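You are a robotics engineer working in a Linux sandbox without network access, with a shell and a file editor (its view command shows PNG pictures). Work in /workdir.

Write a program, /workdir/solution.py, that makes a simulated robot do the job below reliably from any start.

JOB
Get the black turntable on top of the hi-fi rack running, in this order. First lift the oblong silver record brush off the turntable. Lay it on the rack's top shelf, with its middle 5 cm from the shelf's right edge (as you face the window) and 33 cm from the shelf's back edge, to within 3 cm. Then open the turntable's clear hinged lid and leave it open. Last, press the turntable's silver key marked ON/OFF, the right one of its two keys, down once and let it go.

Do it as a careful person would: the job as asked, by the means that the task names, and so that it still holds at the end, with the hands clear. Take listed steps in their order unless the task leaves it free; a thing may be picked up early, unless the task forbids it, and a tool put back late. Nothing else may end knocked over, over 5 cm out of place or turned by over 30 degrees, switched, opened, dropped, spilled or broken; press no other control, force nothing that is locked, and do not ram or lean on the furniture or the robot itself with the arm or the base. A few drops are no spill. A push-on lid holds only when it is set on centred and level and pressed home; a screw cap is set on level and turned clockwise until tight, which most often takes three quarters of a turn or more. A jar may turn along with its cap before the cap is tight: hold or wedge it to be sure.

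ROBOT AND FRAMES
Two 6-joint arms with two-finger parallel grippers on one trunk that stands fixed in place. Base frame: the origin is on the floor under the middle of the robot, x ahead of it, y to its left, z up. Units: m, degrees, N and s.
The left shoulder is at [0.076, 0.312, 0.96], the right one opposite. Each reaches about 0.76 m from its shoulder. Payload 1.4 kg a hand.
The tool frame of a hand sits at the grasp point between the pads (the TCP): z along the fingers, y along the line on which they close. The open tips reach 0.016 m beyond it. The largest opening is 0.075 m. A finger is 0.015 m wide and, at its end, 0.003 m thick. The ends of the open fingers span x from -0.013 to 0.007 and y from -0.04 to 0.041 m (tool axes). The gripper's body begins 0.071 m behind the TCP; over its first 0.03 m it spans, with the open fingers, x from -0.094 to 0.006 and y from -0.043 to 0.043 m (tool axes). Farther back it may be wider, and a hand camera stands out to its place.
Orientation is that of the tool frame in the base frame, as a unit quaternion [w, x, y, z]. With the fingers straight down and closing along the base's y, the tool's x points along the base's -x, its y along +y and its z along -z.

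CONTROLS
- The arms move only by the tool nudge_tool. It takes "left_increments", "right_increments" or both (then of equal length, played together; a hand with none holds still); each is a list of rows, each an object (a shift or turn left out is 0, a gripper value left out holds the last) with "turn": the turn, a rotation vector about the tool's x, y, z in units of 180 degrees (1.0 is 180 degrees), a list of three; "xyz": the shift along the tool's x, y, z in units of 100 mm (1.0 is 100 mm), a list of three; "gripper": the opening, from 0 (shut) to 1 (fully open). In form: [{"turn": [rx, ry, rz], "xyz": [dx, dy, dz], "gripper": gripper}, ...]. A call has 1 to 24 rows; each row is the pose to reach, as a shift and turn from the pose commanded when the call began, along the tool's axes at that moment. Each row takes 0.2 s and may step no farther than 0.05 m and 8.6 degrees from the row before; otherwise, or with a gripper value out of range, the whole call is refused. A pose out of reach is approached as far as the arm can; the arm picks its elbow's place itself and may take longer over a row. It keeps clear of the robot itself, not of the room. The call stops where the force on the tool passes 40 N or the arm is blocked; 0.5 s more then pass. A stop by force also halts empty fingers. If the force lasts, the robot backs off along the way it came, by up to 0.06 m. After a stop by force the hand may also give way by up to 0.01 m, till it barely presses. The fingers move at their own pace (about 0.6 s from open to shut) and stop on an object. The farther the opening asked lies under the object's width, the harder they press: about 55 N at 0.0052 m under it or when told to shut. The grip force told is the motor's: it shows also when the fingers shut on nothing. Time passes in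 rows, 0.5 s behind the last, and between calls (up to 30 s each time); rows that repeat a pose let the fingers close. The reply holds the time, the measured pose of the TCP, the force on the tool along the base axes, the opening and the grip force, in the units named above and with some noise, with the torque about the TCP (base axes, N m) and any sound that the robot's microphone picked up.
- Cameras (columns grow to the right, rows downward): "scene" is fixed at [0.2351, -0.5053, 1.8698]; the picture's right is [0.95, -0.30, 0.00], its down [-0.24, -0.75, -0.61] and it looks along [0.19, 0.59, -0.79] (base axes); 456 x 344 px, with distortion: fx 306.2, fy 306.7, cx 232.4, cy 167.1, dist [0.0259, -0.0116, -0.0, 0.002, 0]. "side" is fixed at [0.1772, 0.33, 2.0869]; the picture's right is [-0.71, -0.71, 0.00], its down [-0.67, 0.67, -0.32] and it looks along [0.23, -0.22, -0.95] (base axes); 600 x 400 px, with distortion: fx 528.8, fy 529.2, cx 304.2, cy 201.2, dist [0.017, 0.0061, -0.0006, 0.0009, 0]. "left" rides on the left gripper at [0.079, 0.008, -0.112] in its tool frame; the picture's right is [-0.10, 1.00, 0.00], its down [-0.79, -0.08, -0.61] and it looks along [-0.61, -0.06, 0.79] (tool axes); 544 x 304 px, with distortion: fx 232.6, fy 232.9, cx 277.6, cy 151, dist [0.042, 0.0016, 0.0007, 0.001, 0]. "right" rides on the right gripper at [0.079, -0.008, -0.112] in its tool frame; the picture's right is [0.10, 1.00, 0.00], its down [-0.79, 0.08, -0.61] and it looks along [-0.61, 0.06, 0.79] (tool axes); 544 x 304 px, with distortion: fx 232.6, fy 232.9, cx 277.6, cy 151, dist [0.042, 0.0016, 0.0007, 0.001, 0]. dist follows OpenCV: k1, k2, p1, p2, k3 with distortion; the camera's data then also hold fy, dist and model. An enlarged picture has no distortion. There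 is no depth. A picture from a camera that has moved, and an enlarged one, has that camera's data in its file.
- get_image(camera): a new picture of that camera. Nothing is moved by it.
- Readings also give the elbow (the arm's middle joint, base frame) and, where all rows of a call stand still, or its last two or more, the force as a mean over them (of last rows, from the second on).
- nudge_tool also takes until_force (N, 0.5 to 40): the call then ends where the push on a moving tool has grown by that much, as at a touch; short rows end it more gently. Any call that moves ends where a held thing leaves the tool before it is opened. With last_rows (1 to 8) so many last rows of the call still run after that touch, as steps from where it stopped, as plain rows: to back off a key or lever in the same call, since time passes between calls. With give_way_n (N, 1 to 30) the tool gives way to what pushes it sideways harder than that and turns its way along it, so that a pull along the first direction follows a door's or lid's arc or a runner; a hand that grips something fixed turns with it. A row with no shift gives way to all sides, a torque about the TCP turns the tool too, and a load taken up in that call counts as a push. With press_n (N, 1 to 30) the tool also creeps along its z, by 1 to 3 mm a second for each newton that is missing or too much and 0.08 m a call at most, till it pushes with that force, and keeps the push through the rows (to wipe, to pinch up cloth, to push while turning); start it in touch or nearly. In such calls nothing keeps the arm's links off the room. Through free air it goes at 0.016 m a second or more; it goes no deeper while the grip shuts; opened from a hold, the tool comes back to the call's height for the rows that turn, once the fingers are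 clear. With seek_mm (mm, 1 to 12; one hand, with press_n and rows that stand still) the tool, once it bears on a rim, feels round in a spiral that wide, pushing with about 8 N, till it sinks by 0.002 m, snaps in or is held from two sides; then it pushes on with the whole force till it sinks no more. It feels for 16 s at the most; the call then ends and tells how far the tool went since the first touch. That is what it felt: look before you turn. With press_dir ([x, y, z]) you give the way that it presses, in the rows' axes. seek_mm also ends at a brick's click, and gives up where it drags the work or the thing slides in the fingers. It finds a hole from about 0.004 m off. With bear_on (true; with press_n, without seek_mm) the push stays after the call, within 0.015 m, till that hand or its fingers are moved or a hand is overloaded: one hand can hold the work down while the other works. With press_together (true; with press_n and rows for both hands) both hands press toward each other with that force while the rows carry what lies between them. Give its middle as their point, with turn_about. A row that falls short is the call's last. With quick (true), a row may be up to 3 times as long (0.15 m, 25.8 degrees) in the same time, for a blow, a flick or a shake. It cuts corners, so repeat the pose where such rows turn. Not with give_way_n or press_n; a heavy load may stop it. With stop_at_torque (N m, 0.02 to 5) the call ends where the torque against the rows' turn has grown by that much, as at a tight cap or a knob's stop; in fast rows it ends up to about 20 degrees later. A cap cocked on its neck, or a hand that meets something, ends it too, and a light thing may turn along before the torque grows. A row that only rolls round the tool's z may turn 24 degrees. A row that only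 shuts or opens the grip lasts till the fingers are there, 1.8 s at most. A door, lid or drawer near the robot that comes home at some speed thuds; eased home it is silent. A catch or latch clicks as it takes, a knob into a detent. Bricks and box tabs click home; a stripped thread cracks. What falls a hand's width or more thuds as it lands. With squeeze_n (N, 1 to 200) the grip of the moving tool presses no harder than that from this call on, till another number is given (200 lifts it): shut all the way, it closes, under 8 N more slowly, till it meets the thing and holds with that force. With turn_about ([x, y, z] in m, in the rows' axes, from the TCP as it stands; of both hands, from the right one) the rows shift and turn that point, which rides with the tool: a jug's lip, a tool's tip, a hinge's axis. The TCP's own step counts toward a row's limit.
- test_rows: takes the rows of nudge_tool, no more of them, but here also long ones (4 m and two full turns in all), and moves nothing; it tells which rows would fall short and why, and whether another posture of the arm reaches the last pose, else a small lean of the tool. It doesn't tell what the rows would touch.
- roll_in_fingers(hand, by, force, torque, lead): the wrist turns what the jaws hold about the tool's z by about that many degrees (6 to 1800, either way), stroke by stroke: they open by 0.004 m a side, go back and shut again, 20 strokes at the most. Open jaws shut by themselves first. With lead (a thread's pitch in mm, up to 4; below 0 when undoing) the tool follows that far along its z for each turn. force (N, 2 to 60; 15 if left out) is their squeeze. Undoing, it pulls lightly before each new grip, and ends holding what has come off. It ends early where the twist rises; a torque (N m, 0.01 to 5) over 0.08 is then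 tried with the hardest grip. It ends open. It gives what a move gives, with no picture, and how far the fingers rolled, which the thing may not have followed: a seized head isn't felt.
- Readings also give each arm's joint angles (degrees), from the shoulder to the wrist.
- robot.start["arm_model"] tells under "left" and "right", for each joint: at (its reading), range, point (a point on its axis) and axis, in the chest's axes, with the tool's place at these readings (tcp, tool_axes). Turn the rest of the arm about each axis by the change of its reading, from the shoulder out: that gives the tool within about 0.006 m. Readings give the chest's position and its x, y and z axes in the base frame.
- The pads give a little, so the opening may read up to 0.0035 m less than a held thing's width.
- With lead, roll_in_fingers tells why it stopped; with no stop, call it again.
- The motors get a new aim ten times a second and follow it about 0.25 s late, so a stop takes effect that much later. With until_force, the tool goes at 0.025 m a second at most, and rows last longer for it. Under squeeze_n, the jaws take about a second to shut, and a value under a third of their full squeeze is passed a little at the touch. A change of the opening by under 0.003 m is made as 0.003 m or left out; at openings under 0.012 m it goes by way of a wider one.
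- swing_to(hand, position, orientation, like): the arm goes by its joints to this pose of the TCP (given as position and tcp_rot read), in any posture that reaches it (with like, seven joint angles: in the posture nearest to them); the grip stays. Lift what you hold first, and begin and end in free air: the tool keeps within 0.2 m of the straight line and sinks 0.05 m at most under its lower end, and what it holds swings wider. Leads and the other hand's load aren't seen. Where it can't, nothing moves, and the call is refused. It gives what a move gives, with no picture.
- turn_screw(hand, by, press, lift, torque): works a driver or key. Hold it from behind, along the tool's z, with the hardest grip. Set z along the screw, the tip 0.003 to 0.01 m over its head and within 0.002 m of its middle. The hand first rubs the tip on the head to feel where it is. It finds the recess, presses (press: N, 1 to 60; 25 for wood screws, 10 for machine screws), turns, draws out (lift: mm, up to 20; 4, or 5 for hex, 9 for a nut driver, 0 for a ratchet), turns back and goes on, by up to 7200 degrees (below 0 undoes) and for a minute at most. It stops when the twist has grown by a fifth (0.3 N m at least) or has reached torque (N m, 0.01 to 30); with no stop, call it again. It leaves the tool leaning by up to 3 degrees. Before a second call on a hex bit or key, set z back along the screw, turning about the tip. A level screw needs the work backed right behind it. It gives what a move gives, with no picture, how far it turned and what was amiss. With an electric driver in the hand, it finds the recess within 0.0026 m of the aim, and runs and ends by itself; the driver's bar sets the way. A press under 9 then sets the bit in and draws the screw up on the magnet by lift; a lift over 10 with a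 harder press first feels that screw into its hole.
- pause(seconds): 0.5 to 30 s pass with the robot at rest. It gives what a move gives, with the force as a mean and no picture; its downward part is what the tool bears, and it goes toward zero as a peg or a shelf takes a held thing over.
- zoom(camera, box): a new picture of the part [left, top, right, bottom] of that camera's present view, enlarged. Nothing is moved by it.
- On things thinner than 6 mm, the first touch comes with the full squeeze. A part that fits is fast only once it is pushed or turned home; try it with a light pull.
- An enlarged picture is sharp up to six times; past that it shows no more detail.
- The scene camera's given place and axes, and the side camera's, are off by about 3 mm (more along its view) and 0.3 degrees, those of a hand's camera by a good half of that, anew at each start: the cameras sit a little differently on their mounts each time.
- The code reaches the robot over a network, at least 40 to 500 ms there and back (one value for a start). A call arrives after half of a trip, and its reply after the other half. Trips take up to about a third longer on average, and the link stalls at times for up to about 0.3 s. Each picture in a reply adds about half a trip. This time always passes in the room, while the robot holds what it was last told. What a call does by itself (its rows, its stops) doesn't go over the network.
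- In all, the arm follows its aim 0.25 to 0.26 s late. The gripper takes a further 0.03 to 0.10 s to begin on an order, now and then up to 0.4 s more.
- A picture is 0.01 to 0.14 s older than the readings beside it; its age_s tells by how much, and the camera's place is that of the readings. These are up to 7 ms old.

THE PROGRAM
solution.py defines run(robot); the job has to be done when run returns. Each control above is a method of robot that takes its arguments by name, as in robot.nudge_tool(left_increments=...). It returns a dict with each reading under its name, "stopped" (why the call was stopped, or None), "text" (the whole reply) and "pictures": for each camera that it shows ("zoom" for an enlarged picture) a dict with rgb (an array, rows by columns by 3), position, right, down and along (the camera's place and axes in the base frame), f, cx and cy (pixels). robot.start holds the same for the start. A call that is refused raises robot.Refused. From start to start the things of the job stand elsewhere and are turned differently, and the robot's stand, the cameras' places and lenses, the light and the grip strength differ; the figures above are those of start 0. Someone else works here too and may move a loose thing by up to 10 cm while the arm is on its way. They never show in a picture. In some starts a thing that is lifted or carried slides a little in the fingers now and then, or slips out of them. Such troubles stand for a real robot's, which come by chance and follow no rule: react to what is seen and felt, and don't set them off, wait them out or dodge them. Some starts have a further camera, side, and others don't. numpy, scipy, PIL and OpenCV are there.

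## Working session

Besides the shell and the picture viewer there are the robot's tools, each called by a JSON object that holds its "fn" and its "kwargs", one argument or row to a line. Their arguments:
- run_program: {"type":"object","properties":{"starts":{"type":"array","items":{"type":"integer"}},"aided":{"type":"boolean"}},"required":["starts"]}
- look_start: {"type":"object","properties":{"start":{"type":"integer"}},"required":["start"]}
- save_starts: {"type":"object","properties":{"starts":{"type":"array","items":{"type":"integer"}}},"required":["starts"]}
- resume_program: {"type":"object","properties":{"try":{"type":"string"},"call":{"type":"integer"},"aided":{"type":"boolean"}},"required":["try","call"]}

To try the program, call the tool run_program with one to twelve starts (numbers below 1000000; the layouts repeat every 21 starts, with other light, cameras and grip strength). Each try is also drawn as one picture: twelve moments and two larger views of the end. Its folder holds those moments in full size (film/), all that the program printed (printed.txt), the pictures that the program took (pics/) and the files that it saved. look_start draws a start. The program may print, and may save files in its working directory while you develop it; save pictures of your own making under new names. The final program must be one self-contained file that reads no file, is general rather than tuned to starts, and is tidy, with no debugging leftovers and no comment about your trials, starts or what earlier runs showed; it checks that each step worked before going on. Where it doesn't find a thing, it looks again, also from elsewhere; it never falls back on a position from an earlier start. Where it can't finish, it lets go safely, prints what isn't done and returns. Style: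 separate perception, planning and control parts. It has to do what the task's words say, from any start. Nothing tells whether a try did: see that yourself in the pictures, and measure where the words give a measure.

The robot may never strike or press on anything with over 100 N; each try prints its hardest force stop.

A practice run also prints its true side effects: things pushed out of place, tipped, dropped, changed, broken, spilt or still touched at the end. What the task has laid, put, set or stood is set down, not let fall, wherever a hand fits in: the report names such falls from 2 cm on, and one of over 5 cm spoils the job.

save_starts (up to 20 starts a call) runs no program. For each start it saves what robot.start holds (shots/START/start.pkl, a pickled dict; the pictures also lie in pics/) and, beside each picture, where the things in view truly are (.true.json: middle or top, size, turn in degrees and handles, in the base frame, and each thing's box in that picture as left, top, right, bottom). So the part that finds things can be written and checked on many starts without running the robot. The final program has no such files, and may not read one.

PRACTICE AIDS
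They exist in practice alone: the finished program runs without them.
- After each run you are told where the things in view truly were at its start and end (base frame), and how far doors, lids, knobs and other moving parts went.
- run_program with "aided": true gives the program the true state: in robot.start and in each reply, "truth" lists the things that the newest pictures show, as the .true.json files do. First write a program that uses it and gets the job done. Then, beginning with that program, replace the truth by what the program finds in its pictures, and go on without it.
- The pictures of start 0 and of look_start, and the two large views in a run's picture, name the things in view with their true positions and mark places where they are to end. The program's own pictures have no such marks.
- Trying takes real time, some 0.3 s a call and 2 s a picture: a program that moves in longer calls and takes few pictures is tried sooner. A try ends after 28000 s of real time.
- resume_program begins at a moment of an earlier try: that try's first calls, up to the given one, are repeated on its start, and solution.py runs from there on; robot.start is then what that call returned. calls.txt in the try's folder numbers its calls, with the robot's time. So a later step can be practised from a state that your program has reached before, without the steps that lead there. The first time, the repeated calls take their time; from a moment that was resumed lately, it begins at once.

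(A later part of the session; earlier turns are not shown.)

View /workdir/runs/036_start2076/film.png

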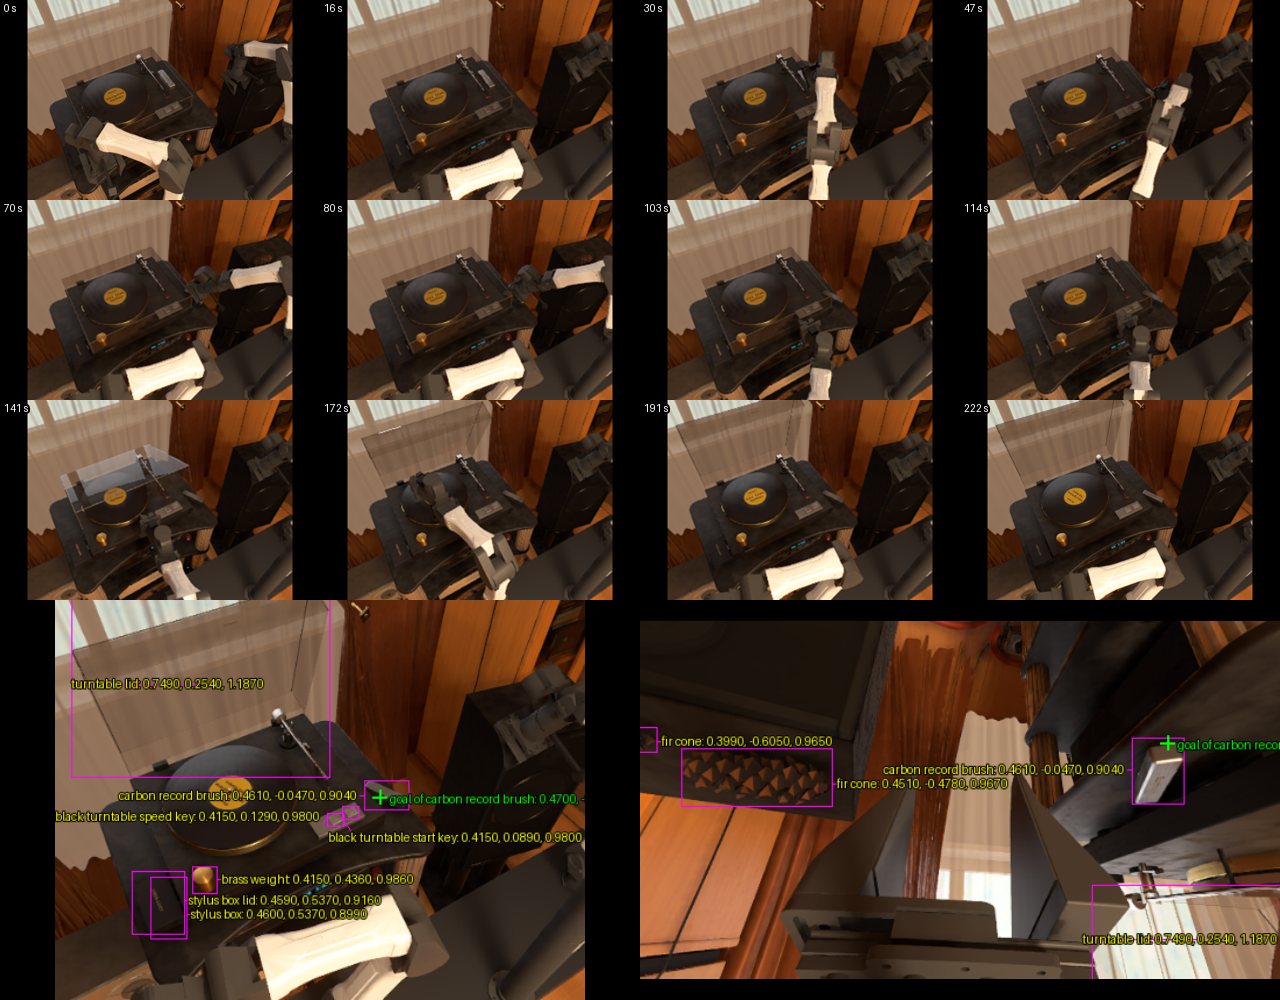

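```bash
cd /workdir && echo "-- known slip:"; grep -viE "^[0-9]+ [0-9.]+ s [a-z_]+$" runs/034_start2063/calls.txt | cut -c1-200; for d in runs/034_* runs/036_*; do echo "$d: $(grep -cviE '^[0-9]+ [0-9.]+ s [a-z_]+$' $d/calls.txt) annotated"; grep -viE "^[0-9]+ [0-9.]+ s [a-z_]+$" $d/calls.txt | cut -c1-160; done; ls runs/036_start2076/pics | head -50; cat dev/show.py
```

```text
-- known slip:
runs/034_start2058: 0 annotated
runs/034_start2059: 0 annotated
runs/034_start2060: 0 annotated
runs/034_start2061: 0 annotated
runs/034_start2062: 0 annotated
runs/034_start2063: 0 annotated
runs/034_start2064: 0 annotated
runs/034_start2065: 0 annotated
runs/034_start2067: 0 annotated
runs/034_start2072: 0 annotated
runs/034_start2074: 0 annotated
runs/034_start2077: 0 annotated
runs/036_start2069: 0 annotated
runs/036_start2070: 0 annotated
runs/036_start2071: 0 annotated
runs/036_start2073: 0 annotated
runs/036_start2075: 0 annotated
runs/036_start2076: 0 annotated
runs/036_start2078: 0 annotated
runs/036_start2087: 0 annotated
runs/036_start2089: 0 annotated
000_left.json
000_left.png
000_right.json
000_right.png
000_scene.json
000_scene.png
000_side.json
000_side.png
001_scene.json
001_scene.png
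002_side.json
002_side.png
006_zoom.json
006_zoom.png
007_zoom.json
007_zoom.png
008_zoom.json
008_zoom.png
009_zoom.json
009_zoom.png
010_zoom.json
010_zoom.png
011_zoom.json
011_zoom.png
012_zoom.json
012_zoom.png
014_zoom.json
014_zoom.png
015_zoom.json
015_zoom.png
016_zoom.json
016_zoom.png
020_left.json
020_left.png
024_left.json
024_left.png
026_left.json
026_left.png
044_left.json
044_left.png
049_zoom.json
049_zoom.png
050_zoom.json
050_zoom.png
052_right.json
052_right.png
056_right.json
056_right.png
058_right.json
058_right.png
import sys,glob,cv2
sys.path.insert(0,'/workdir/dev')
from common import *
d=sys.argv[1]; pat=sys.argv[2] if len(sys.argv)>2 else ''; n=int(sys.argv[3]) if len(sys.argv)>3 else 3
import re
fs=[f for f in sorted(glob.glob(f'/workdir/runs/{d}/pics/*.png')) if re.search(pat,os.path.basename(f))]
print([os.path.basename(f) for f in fs])
save('/workdir/v/show.png',grid([lab(cv2.imread(f)[:,:,::-1],os.path.basename(f)[:-4]) for f in fs],n))
```

View /workdir/runs/036_start2069/film.png

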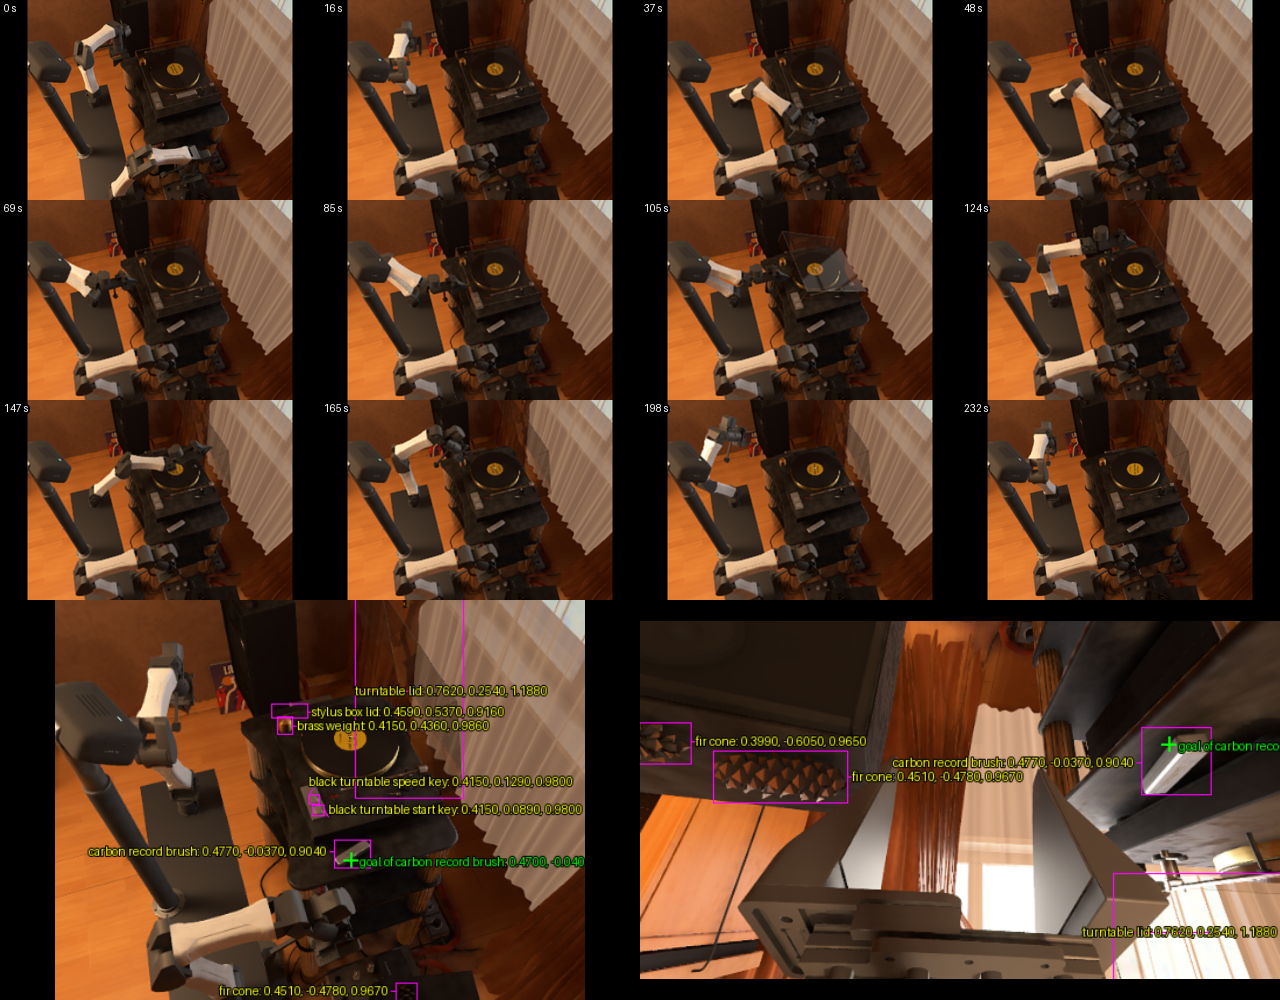

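View /workdir/runs/036_start2078/film.png

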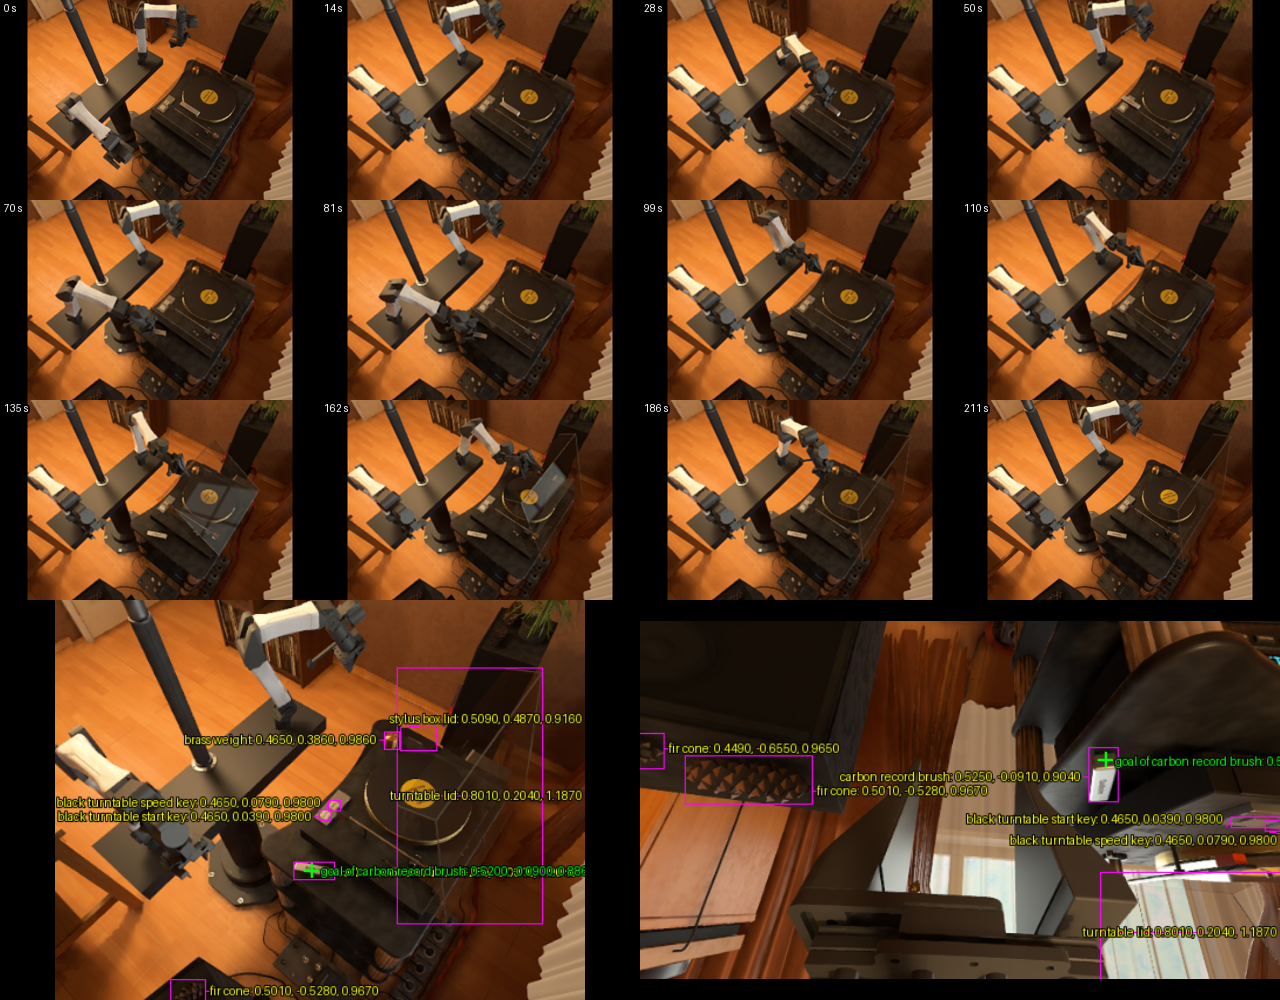

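```bash
cd /workdir && for d in runs/034_* runs/036_*; do echo "$d: $(ls $d/pics | grep -E '(left|right)\.png' | grep -v ^000 | sed 's/.png//; s/_left/L/; s/_right/R/' | tr '\n' ' ')"; done; python3 dev/show.py 036_start2078 '^0[1-7].*(left|right)' 3 && cp v/show.png v/s2078.png; python3 dev/show.py 036_start2076 '^0[1-7].*(left|right)' 3 && cp v/show.png v/s2076.png; grep -nE "^def |^class |^    def " src/4_control.py
```

```text
runs/034_start2058: 018L 029L 033L 035L 052L 148L 150L 
runs/034_start2059: 018L 022L 024L 041L 138L 140L 
runs/034_start2060: 019L 023L 026L 042L 050R 054R 056R 076R 166L 168L 
runs/034_start2061: 020R 024R 026R 044R 137L 139L 
runs/034_start2062: 017R 021R 023R 040R 136L 138L 
runs/034_start2063: 018L 022L 024L 
runs/034_start2064: 018L 022L 024L 039L 047R 051R 053R 070R 162L 164L 
runs/034_start2065: 017R 021R 023R 042R 134L 136L 
runs/034_start2067: 019L 023L 026L 042L 050R 054R 056R 075R 164L 167L 
runs/034_start2072: 019R 022R 025R 042R 136L 138L 
runs/034_start2074: 018R 022R 024R 042R 139R 142R 
runs/034_start2077: 017R 021R 023R 042R 136L 138L 
runs/036_start2069: 018L 022L 024L 040L 139L 141L 168L 170L 
runs/036_start2070: 021L 025L 027L 046L 145L 147L 
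runs/036_start2071: 017L 021L 023L 041L 140L 142L 
runs/036_start2073: 017R 021R 023R 043R 140L 142L 
runs/036_start2075: 017R 021R 023R 040R 139L 141L 
runs/036_start2076: 020L 024L 026L 044L 052R 056R 058R 073R 169L 172L 
runs/036_start2078: 018L 022L 024L 039L 047R 051R 053R 070R 161L 163L 
runs/036_start2087: 020R 024R 026R 047R 142R 145R 
runs/036_start2089: 017R 021R 023R 044R 136L 138L 
['018_left.png', '022_left.png', '024_left.png', '039_left.png', '047_right.png', '051_right.png', '053_right.png', '070_right.png']
['020_left.png', '024_left.png', '026_left.png', '044_left.png', '052_right.png', '056_right.png', '058_right.png', '073_right.png']
11:class Blocked(Unfinished):
15:class Arm:
18:    def __init__(self, robot, side):
25:    def joints(self):
29:    def opening(self):
33:    def holds_brush(self):
36:    def place_of(self, tool_point=np.zeros(3), joints=None):
39:    def lag(self):
42:    def force(self, tool_point):
49:    def follow(self, route, step=0.03, opening=None, **options):
70:    def move(self, route, **options):
77:    def push(self, joints, tool_point, force, step):
82:    def relax(self):
85:    def take(self, grip):
89:    def release(self, opening):
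94:def relative(origins, poses):
100:class Eyes:
103:    def __init__(self, robot, arms):
109:    def robot_balls(self):
113:    def places(self):
116:    def overview(self, name):
120:    def close_up(self, name, xs, ys, zs):
126:    def close_ups(self, xs, ys, zs):
129:    def from_hand(self, side):
133:def around(middle, half):
137:class Job:
138:    def __init__(self, robot):
148:    def models(self):
153:    def obstacles(self):
156:    def travel(self, arm, joints, opening=None):
162:    def rest(self, sides=SIDES, rank=0):
169:    def employ(self, side):
176:    def survey(self):
203:    def adopt(self, frames):
214:    def sighting(self, place, half):
221:    def look_near(self, place, half):
226:    def look_for_brush(self):
240:    def misses_at(self, place):
243:    def brush_offset(self, arm):
250:    def lay_brush_aside(self):
267:    def keep_brush_in_place(self):
274:    def shift_brush(self):
297:    def take_brush(self, arm, transfer):
310:    def carry_brush(self, arm, transfer):
328:    def let_go(self):
334:    def set_down(self, arm):
353:    def open_lid(self):
375:    def bear_on_lid(self, arm, stroke, angle, effort, pressure=0.0):
383:    def touch_lid(self, arm, stroke, pressure):
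398:    def rub_lid_up(self, attempt):
417:    def lift_lid(self, stroke):
441:    def platter_turns(self):
453:    def switch_on(self):
468:    def press_key(self, attempt):
500:    def give_up(self):
509:def run(robot):
```

```bash
cd /workdir && sed -n 243,352p src/4_control.py; sed -n 436,525p src/4_control.py
```

```text
    def brush_offset(self, arm):
        """How far off its supposed place the hand's camera sees the brush, or None."""
        yaw = heading(arm.kinematics.forward(arm.joints))
        facing = self.brush._replace(yaw=yaw + wrapped(self.brush.yaw - yaw, 180))
        offset, quality = find_brush_end(self.eyes.from_hand(arm.side), facing)
        return offset if quality > 1.15 else None

    def lay_brush_aside(self):
        found, allowed = self.brush, 0.55 * GOAL_TOLERANCE
        for _ in range(12):
            self.brush = found or self.look_for_brush()
            try:
                found = self.shift_brush()
            except Blocked as trouble:
                print(trouble)
                self.let_go()
                found = None
            if found and found.z == SHELF_TOP:
                if apart(found, self.goal) < allowed:
                    self.brush = found
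                    return
                allowed = min(allowed + 0.1 * GOAL_TOLERANCE, 0.8 * GOAL_TOLERANCE)
        raise Unfinished("the brush could not be laid in its place")

    def keep_brush_in_place(self):
        self.rest()
        seen = self.look_near(self.brush, 0.03) or self.look_near(self.brush, 0.12)
        if seen and apart(seen, self.goal) > 0.8 * GOAL_TOLERANCE:
            self.brush = seen
            self.lay_brush_aside()

    def shift_brush(self):
        """Take the brush toward the goal. Gives its new place, or None if it has to be searched for."""
        target = self.goal._replace(x=self.goal.x - 0.007, y=self.goal.y - 0.005)  # the hand yields as it touches down
        failed = list(filter(None, self.misses_at(self.brush)))
        planned = plan_transfer(self.models, self.brush, target, self.lid_angle, failed)
        if planned is None:
            print("the place where the brush seems to lie is out of reach")
            self.misses.append((self.brush, None))
            return None
        arm = self.employ(planned.side)
        self.travel(arm, carry_route(arm.kinematics, planned)[0], opening_at(self.brush))
        offset = self.brush_offset(arm)
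        transfer = planned if offset is None else corrected(planned, offset)
        is_there = offset is not None or failed  # or the fixed cameras have seen it there twice
        if not (is_there and self.take_brush(arm, transfer)):
            self.misses.append((self.brush, planned))
            return None
        if not self.carry_brush(arm, transfer):
            return None
        stands = self.brush_offset(arm) is not None
        self.rest()
        return self.look_near(self.brush, 0.04) or (self.brush if stands else None)

    def take_brush(self, arm, transfer):
        take, grip = transfer.take, transfer.grip
        hover = carry_route(arm.kinematics, transfer)[0]
        low = arm.kinematics.inverse(hand_pose(grip_point(take, grip), take.yaw, grip.pitch))[0]
        arm.follow([hover, hover, low], 0.012)
        if arm.lag()[2] < 0.018:
            arm.take(grip)
            if arm.holds_brush:
                return True
            arm.release(opening_at(take))
        arm.move([hover], step=0.015)
        return False

    def carry_brush(self, arm, transfer):
        """Lift the brush, carry it and set it down: where it was, if it has slid. Gives False if it was lost."""
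        route = carry_route(arm.kinematics, transfer)
        before = self.eyes.from_hand(arm.side)
        try:
            arm.move(route[:1], step=0.015)
            if brush_slid(before, self.eyes.from_hand(arm.side), transfer.take):
                print("the brush has slid in the fingers")
            elif arm.holds_brush:
                arm.move(route[1:], step=0.02)
        except Blocked as trouble:
            print(trouble)
            nearest = np.abs(route - arm.joints).max(1).argmin()
            arm.move(route[nearest::-1], step=0.02)
        held = arm.holds_brush
        self.let_go()
        return held

    def let_go(self):
        for arm in self.arms.values():
            if arm.holds_brush:
                self.set_down(arm)
            arm.grip = None

    def set_down(self, arm):
        """Lower the brush till it stands, which shows in the hand no longer sinking; let go and rise."""
        hover, grip = arm.aim, arm.grip
        self.brush = place = place_below(arm.kinematics.forward(hover), grip)
        point, level = grip_point(place, grip), arm.place_of()[2]
        for height in np.arange(min(arm.place_of(joints=hover)[2], level) - point[2] - 0.004, -0.04, -0.006):
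            try:
                arm.follow([reach(arm.kinematics, point + [0, 0, height], place.yaw, grip.pitch)[0]], 0.004)
            except Blocked:
                break
            before, level = level, arm.place_of()[2]
            if before - level < 0.002 and arm.lag()[2] > 0.012 + 0.4 * np.clip(level - point[2], 0, 0.03):
                break
        arm.relax()
        arm.release(0.052)
        arm.move([hover], step=0.015)

    # ---- the lid

            outside = withdrawn(arm.kinematics, under, self.lid_angle)
            arm.follow([under] + straight(arm.kinematics, under, outside), 0.02)

    # ---- the key

    def platter_turns(self):
        """True or False, or None where no camera shows the label well."""
        label = (around(0, 0.09), around(0, 0.09), [RECORD_TOP])
        for name in self.eyes.frames:
            views = [self.eyes.close_up(name, *label) for _ in range(2)]
            self.robot.pause(seconds=0.5)  # uneven gaps, so that not all are whole turns of the platter
            views.append(self.eyes.close_up(name, *label))
            verdicts = [label_turned(first, second) for first, second in combinations(views, 2)]
            if None not in verdicts:
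                return any(verdicts)
        return None

    def switch_on(self):
        for attempt in range(3):
            clicked = False
            try:
                clicked = self.press_key(attempt)
            except Blocked as trouble:
                print(trouble)
            self.rest()
            turning = self.platter_turns()
            if turning or (clicked and turning is None):
                return
            if turning is None:
                raise Unfinished("it cannot be seen whether the turntable runs")
        raise Unfinished("the turntable did not start")

    def press_key(self, attempt):
        """Find the key with the hand's camera and press ever harder till it clicks. Gives whether it did."""
        boxes = furniture() + lid_boxes(self.lid_angle) + [brush_box(self.brush)]
        side, yaw, pitch = plan_press(self.models, boxes)
        arm = self.employ(side)

        def over(place, height):
            return arm.kinematics.inverse(hand_pose(place + [0, 0, height], yaw, pitch, FINGERTIP))[0]

        hover, key = over(START_KEY, 0.06), START_KEY
        self.travel(arm, hover, 0)
        for height in np.array([0.04, 0.02]) + 0.01 * attempt:
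            arm.move([over(key, height)], step=0.01)
            key, quality = find_start_key(self.eyes.from_hand(side))
            if quality < 0.9 - 0.07 * attempt:
                arm.move([hover])
                raise Blocked("the hand's camera did not find the ON/OFF key")
        offset = np.zeros(3)
        for height in (0.012, 0.006):
            arm.follow([over(key - offset, height)], 0.004)
            offset += 0.7 * (arm.place_of(FINGERTIP) - key) * [1, 1, 0]
        clicked = False
        try:
            for force in np.arange(3, 31, 3):
                arm.push(over(key - offset, -0.004), FINGERTIP, [0, 0, -force], 0.003)
                if clicked:
                    break
                clicked = "click" in str(arm.reading.get("heard"))
        finally:
            arm.follow([over(key, 0.02), hover], 0.015)
        return clicked

    def give_up(self):
        try:
            self.let_go()
            if self.goal:
                self.rest()
        except (Unfinished, self.robot.Refused) as trouble:
            print(f"The arms stay where they are: {trouble}.")


def run(robot):
    job = Job(robot)
    steps = [("find the turntable", job.survey),
             ("lay the brush on the shelf", job.lay_brush_aside),
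             ("open the lid", job.open_lid),
             ("check the brush", job.keep_brush_in_place),
             ("press the ON/OFF key", job.switch_on),
             ("check the brush at the end", job.keep_brush_in_place)]
    for done, (_, step) in enumerate(steps):
        try:
            step()
        except (Unfinished, robot.Refused) as trouble:
            print(f"Stopped: {trouble}. Not done: {', '.join(name for name, _ in steps[done:])}.")
            job.give_up()
            return
    print("Done: the brush lies on the shelf, the lid is open and the turntable runs.")
```

View /workdir/v/s2078.png

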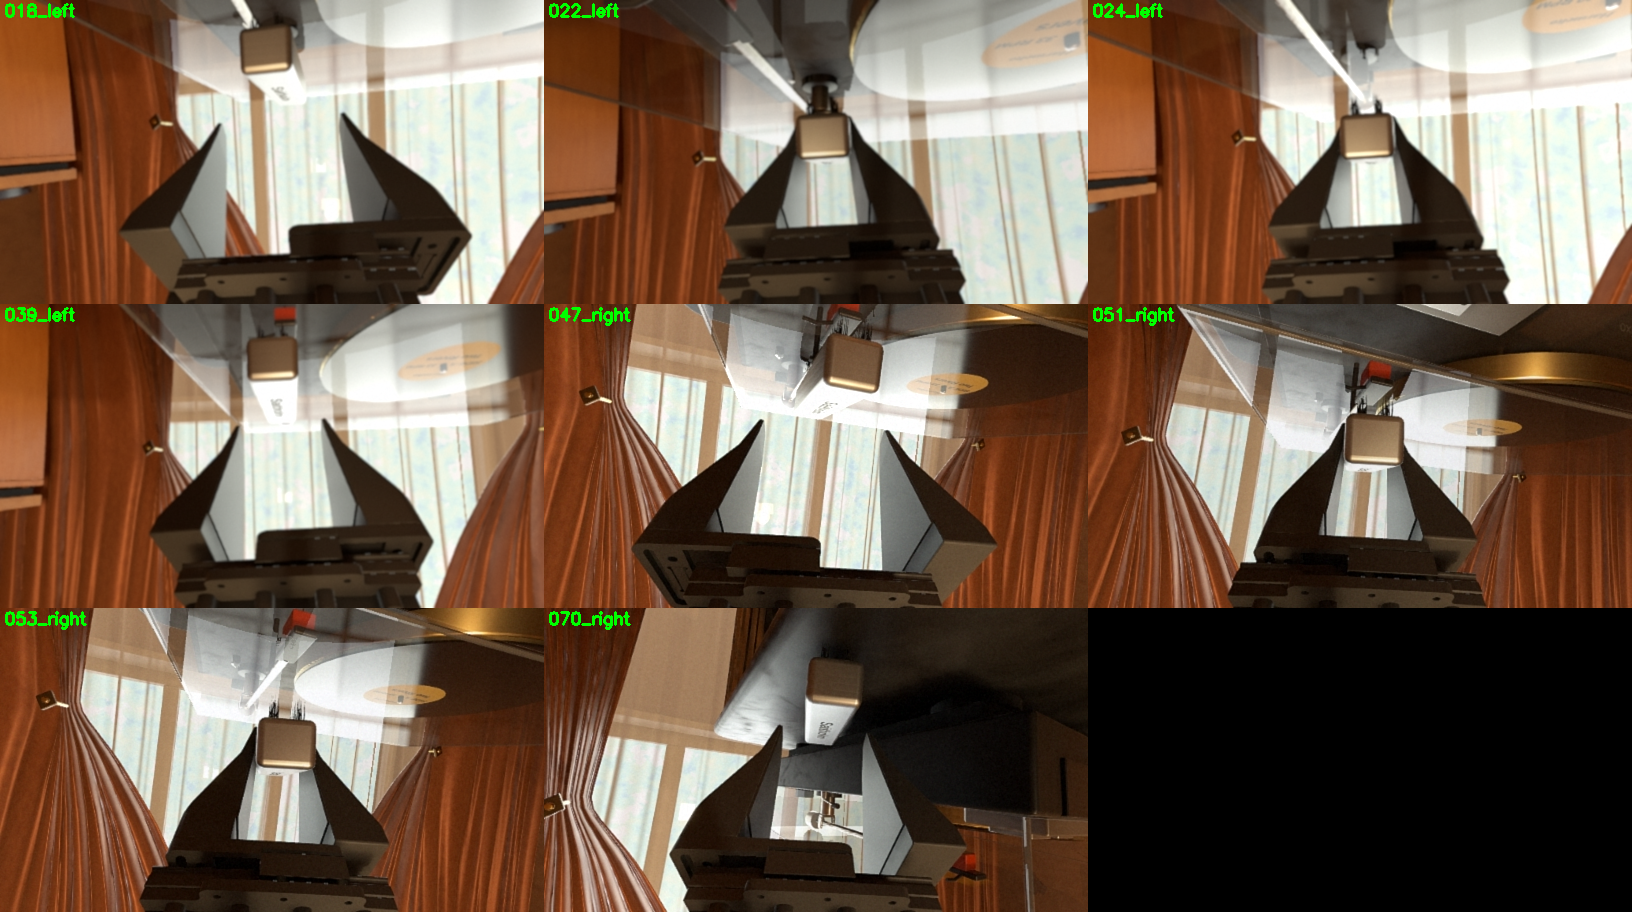

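View /workdir/v/s2076.png

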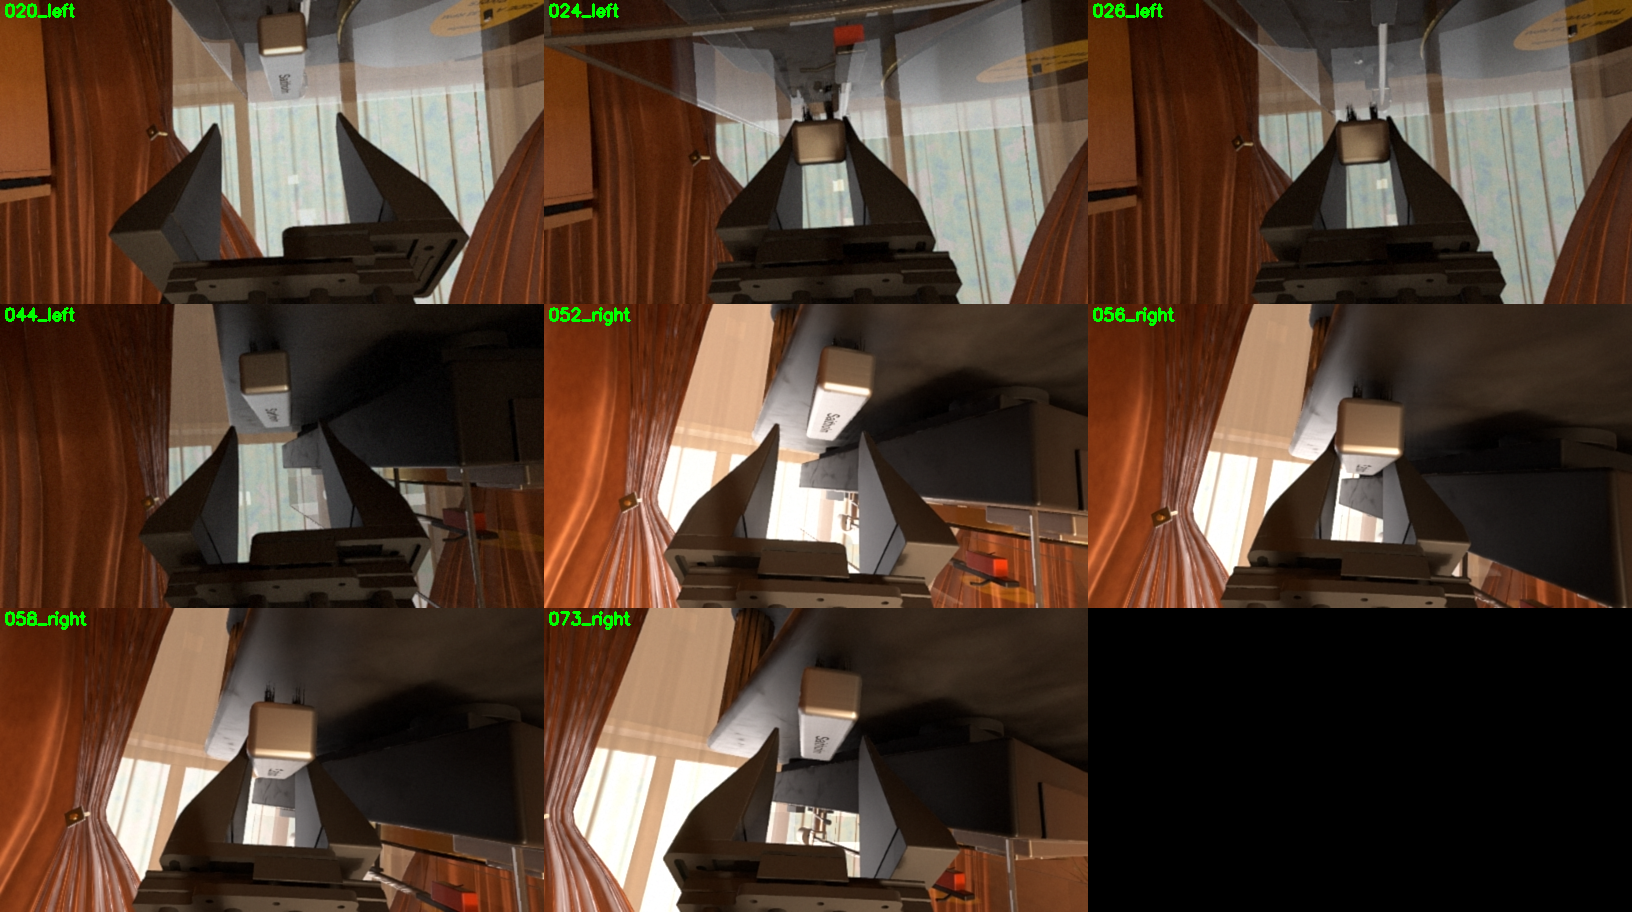

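```bash
cd /workdir && sed -n 105,160p runs/036_start2069/calls.txt | tr '\n' ';'; echo; echo; sed -n 105,135p runs/036_start2070/calls.txt | tr '\n' ';'; echo; ls runs/036_start2069/pics | grep png | tail -32 | tr '\n' ' '; python3 dev/show.py 036_start2069 '^1[3-9].*' 6; grep -n "def label_turned" -A32 src/2_perception.py; grep -n "def find_start_key" -A40 src/2_perception.py
```

```text
105 150.4 s nudge_tool;106 155.8 s nudge_tool;107 158.8 s nudge_tool;108 158.9 s zoom;109 159.0 s zoom;110 159.2 s zoom;111 159.3 s zoom;112 165.0 s nudge_tool;113 167.4 s nudge_tool;114 168.6 s nudge_tool;115 168.8 s get_image;116 171.1 s nudge_tool;117 171.2 s get_image;118 173.8 s nudge_tool;119 174.8 s nudge_tool;120 176.8 s nudge_tool;121 178.2 s nudge_tool;122 179.5 s nudge_tool;123 180.9 s nudge_tool;124 182.3 s nudge_tool;125 183.7 s nudge_tool;126 185.1 s nudge_tool;127 186.5 s nudge_tool;128 188.0 s nudge_tool;129 189.4 s nudge_tool;130 192.4 s nudge_tool;131 197.8 s nudge_tool;132 200.2 s nudge_tool;133 200.3 s zoom;134 200.4 s zoom;135 201.5 s pause;136 201.6 s zoom;137 207.2 s nudge_tool;138 209.6 s nudge_tool;139 210.6 s nudge_tool;140 210.7 s get_image;141 212.6 s nudge_tool;142 212.7 s get_image;143 215.9 s nudge_tool;144 216.9 s nudge_tool;145 219.1 s nudge_tool;146 220.4 s nudge_tool;147 222.7 s nudge_tool;148 228.1 s nudge_tool;149 230.4 s nudge_tool;150 230.5 s zoom;151 230.7 s zoom;152 231.8 s pause;153 231.9 s zoom;154 232.0 s zoom;155 232.2 s zoom;

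105 167.8 s nudge_tool;106 168.7 s nudge_tool;107 169.7 s nudge_tool;108 170.7 s nudge_tool;109 172.9 s nudge_tool;110 178.5 s nudge_tool;111 181.5 s nudge_tool;112 181.7 s zoom;113 182.1 s zoom;114 182.6 s zoom;115 183.0 s zoom;116 188.9 s nudge_tool;117 191.4 s nudge_tool;118 192.8 s nudge_tool;119 193.1 s get_image;120 195.8 s nudge_tool;121 196.1 s get_image;122 198.6 s nudge_tool;123 199.7 s nudge_tool;124 201.9 s nudge_tool;125 203.5 s nudge_tool;126 205.6 s nudge_tool;127 211.2 s nudge_tool;128 213.8 s nudge_tool;129 214.1 s zoom;130 214.4 s zoom;131 215.8 s pause;132 216.1 s zoom;133 216.5 s zoom;134 216.9 s zoom;
010_zoom.png 011_zoom.png 012_zoom.png 014_zoom.png 018_left.png 022_left.png 024_left.png 040_left.png 045_zoom.png 046_zoom.png 047_zoom.png 048_zoom.png 086_zoom.png 087_zoom.png 113_zoom.png 114_zoom.png 131_zoom.png 132_zoom.png 133_zoom.png 134_zoom.png 139_left.png 141_left.png 160_zoom.png 161_zoom.png 163_zoom.png 168_left.png 170_left.png 179_zoom.png 180_zoom.png 182_zoom.png 183_zoom.png 184_zoom.png ['131_zoom.png', '132_zoom.png', '133_zoom.png', '134_zoom.png', '139_left.png', '141_left.png', '160_zoom.png', '161_zoom.png', '163_zoom.png', '168_left.png', '170_left.png', '179_zoom.png', '180_zoom.png', '182_zoom.png', '183_zoom.png', '184_zoom.png']
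305:def label_turned(first, second):
306-    """Whether the print on the record's label has turned between two views; None if it can't be seen."""
307-    points = np.vstack([circle([0, 0, RECORD_TOP], radius, 180)[0] for radius in np.arange(0.012, 0.038, 0.002)])
308-    before, after = first.sample(LIGHT, points), second.sample(LIGHT, points)
309-    shown = np.isfinite(before + after)
310-    if shown.mean() < 0.5 or min(before[shown].std(), after[shown].std()) < 0.04:
311-        return None
312-    return np.corrcoef(before[shown], after[shown])[0, 1] < 0.7
313-
314-
281:def find_start_key(view):
282-    """Where a hand's camera sees the ON/OFF key, and the score of the plate with its two keys."""
283-    half = np.array([-0.5, 0.5])
284-    plate = rectangle(PLATE_X, PLATE_Y, PLATE_TOP, 0.005)
285-    keys = [rectangle(x + half * KEY_SIZE[0], y + half * KEY_SIZE[1], z, 0.004) for x, y, z in (START_KEY, SPEED_KEY)]
286-    keys = tuple(np.vstack(part) for part in zip(*keys))
287-
288-    def score(params, gap):
289-        rotation = turn(2, params[:, 3]) @ turn(1, params[:, 4]) @ turn(0, params[:, 5])
290-        poses = pose(rotation, START_KEY + params[:, :3] - rotation @ START_KEY)
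291-        doubt = ((params[:, 2:] / [0.05, 60, 40, 40]) ** 2).sum(-1)
292-        return (vote(view.step(LIGHT, poses, plate, gap), 0.25)
293-                + vote(np.abs(view.step(LIGHT, poses, keys, 0.7 * gap)), 0.15) - doubt)
294-
295-    shifts = np.linspace(-0.039, 0.039, 27)
296-    candidates = grid(shifts, shifts, (-0.008, 0, 0.008), (-8, -4, 0, 4, 8), [0], [0])
297-    found = []
298-    for rough in leaders(lambda params: score(params, 0.003), candidates, 3, 0.006):
299-        closer, _ = climb(lambda params: score(params, 0.002), rough, (0.002, 0.002, 0.002, 2, 3, 3), 2)
300-        found.append(climb(lambda params: score(params, 0.001), closer, (0.001, 0.001, 0.001, 1, 2, 2), 2))
301-    params, quality = max(found, key=lambda result: result[1])
302-    return START_KEY + params[:3], quality
303-
304-
305-def label_turned(first, second):
306-    """Whether the print on the record's label has turned between two views; None if it can't be seen."""
307-    points = np.vstack([circle([0, 0, RECORD_TOP], radius, 180)[0] for radius in np.arange(0.012, 0.038, 0.002)])
308-    before, after = first.sample(LIGHT, points), second.sample(LIGHT, points)
309-    shown = np.isfinite(before + after)
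310-    if shown.mean() < 0.5 or min(before[shown].std(), after[shown].std()) < 0.04:
311-        return None
312-    return np.corrcoef(before[shown], after[shown])[0, 1] < 0.7
313-
314-
```

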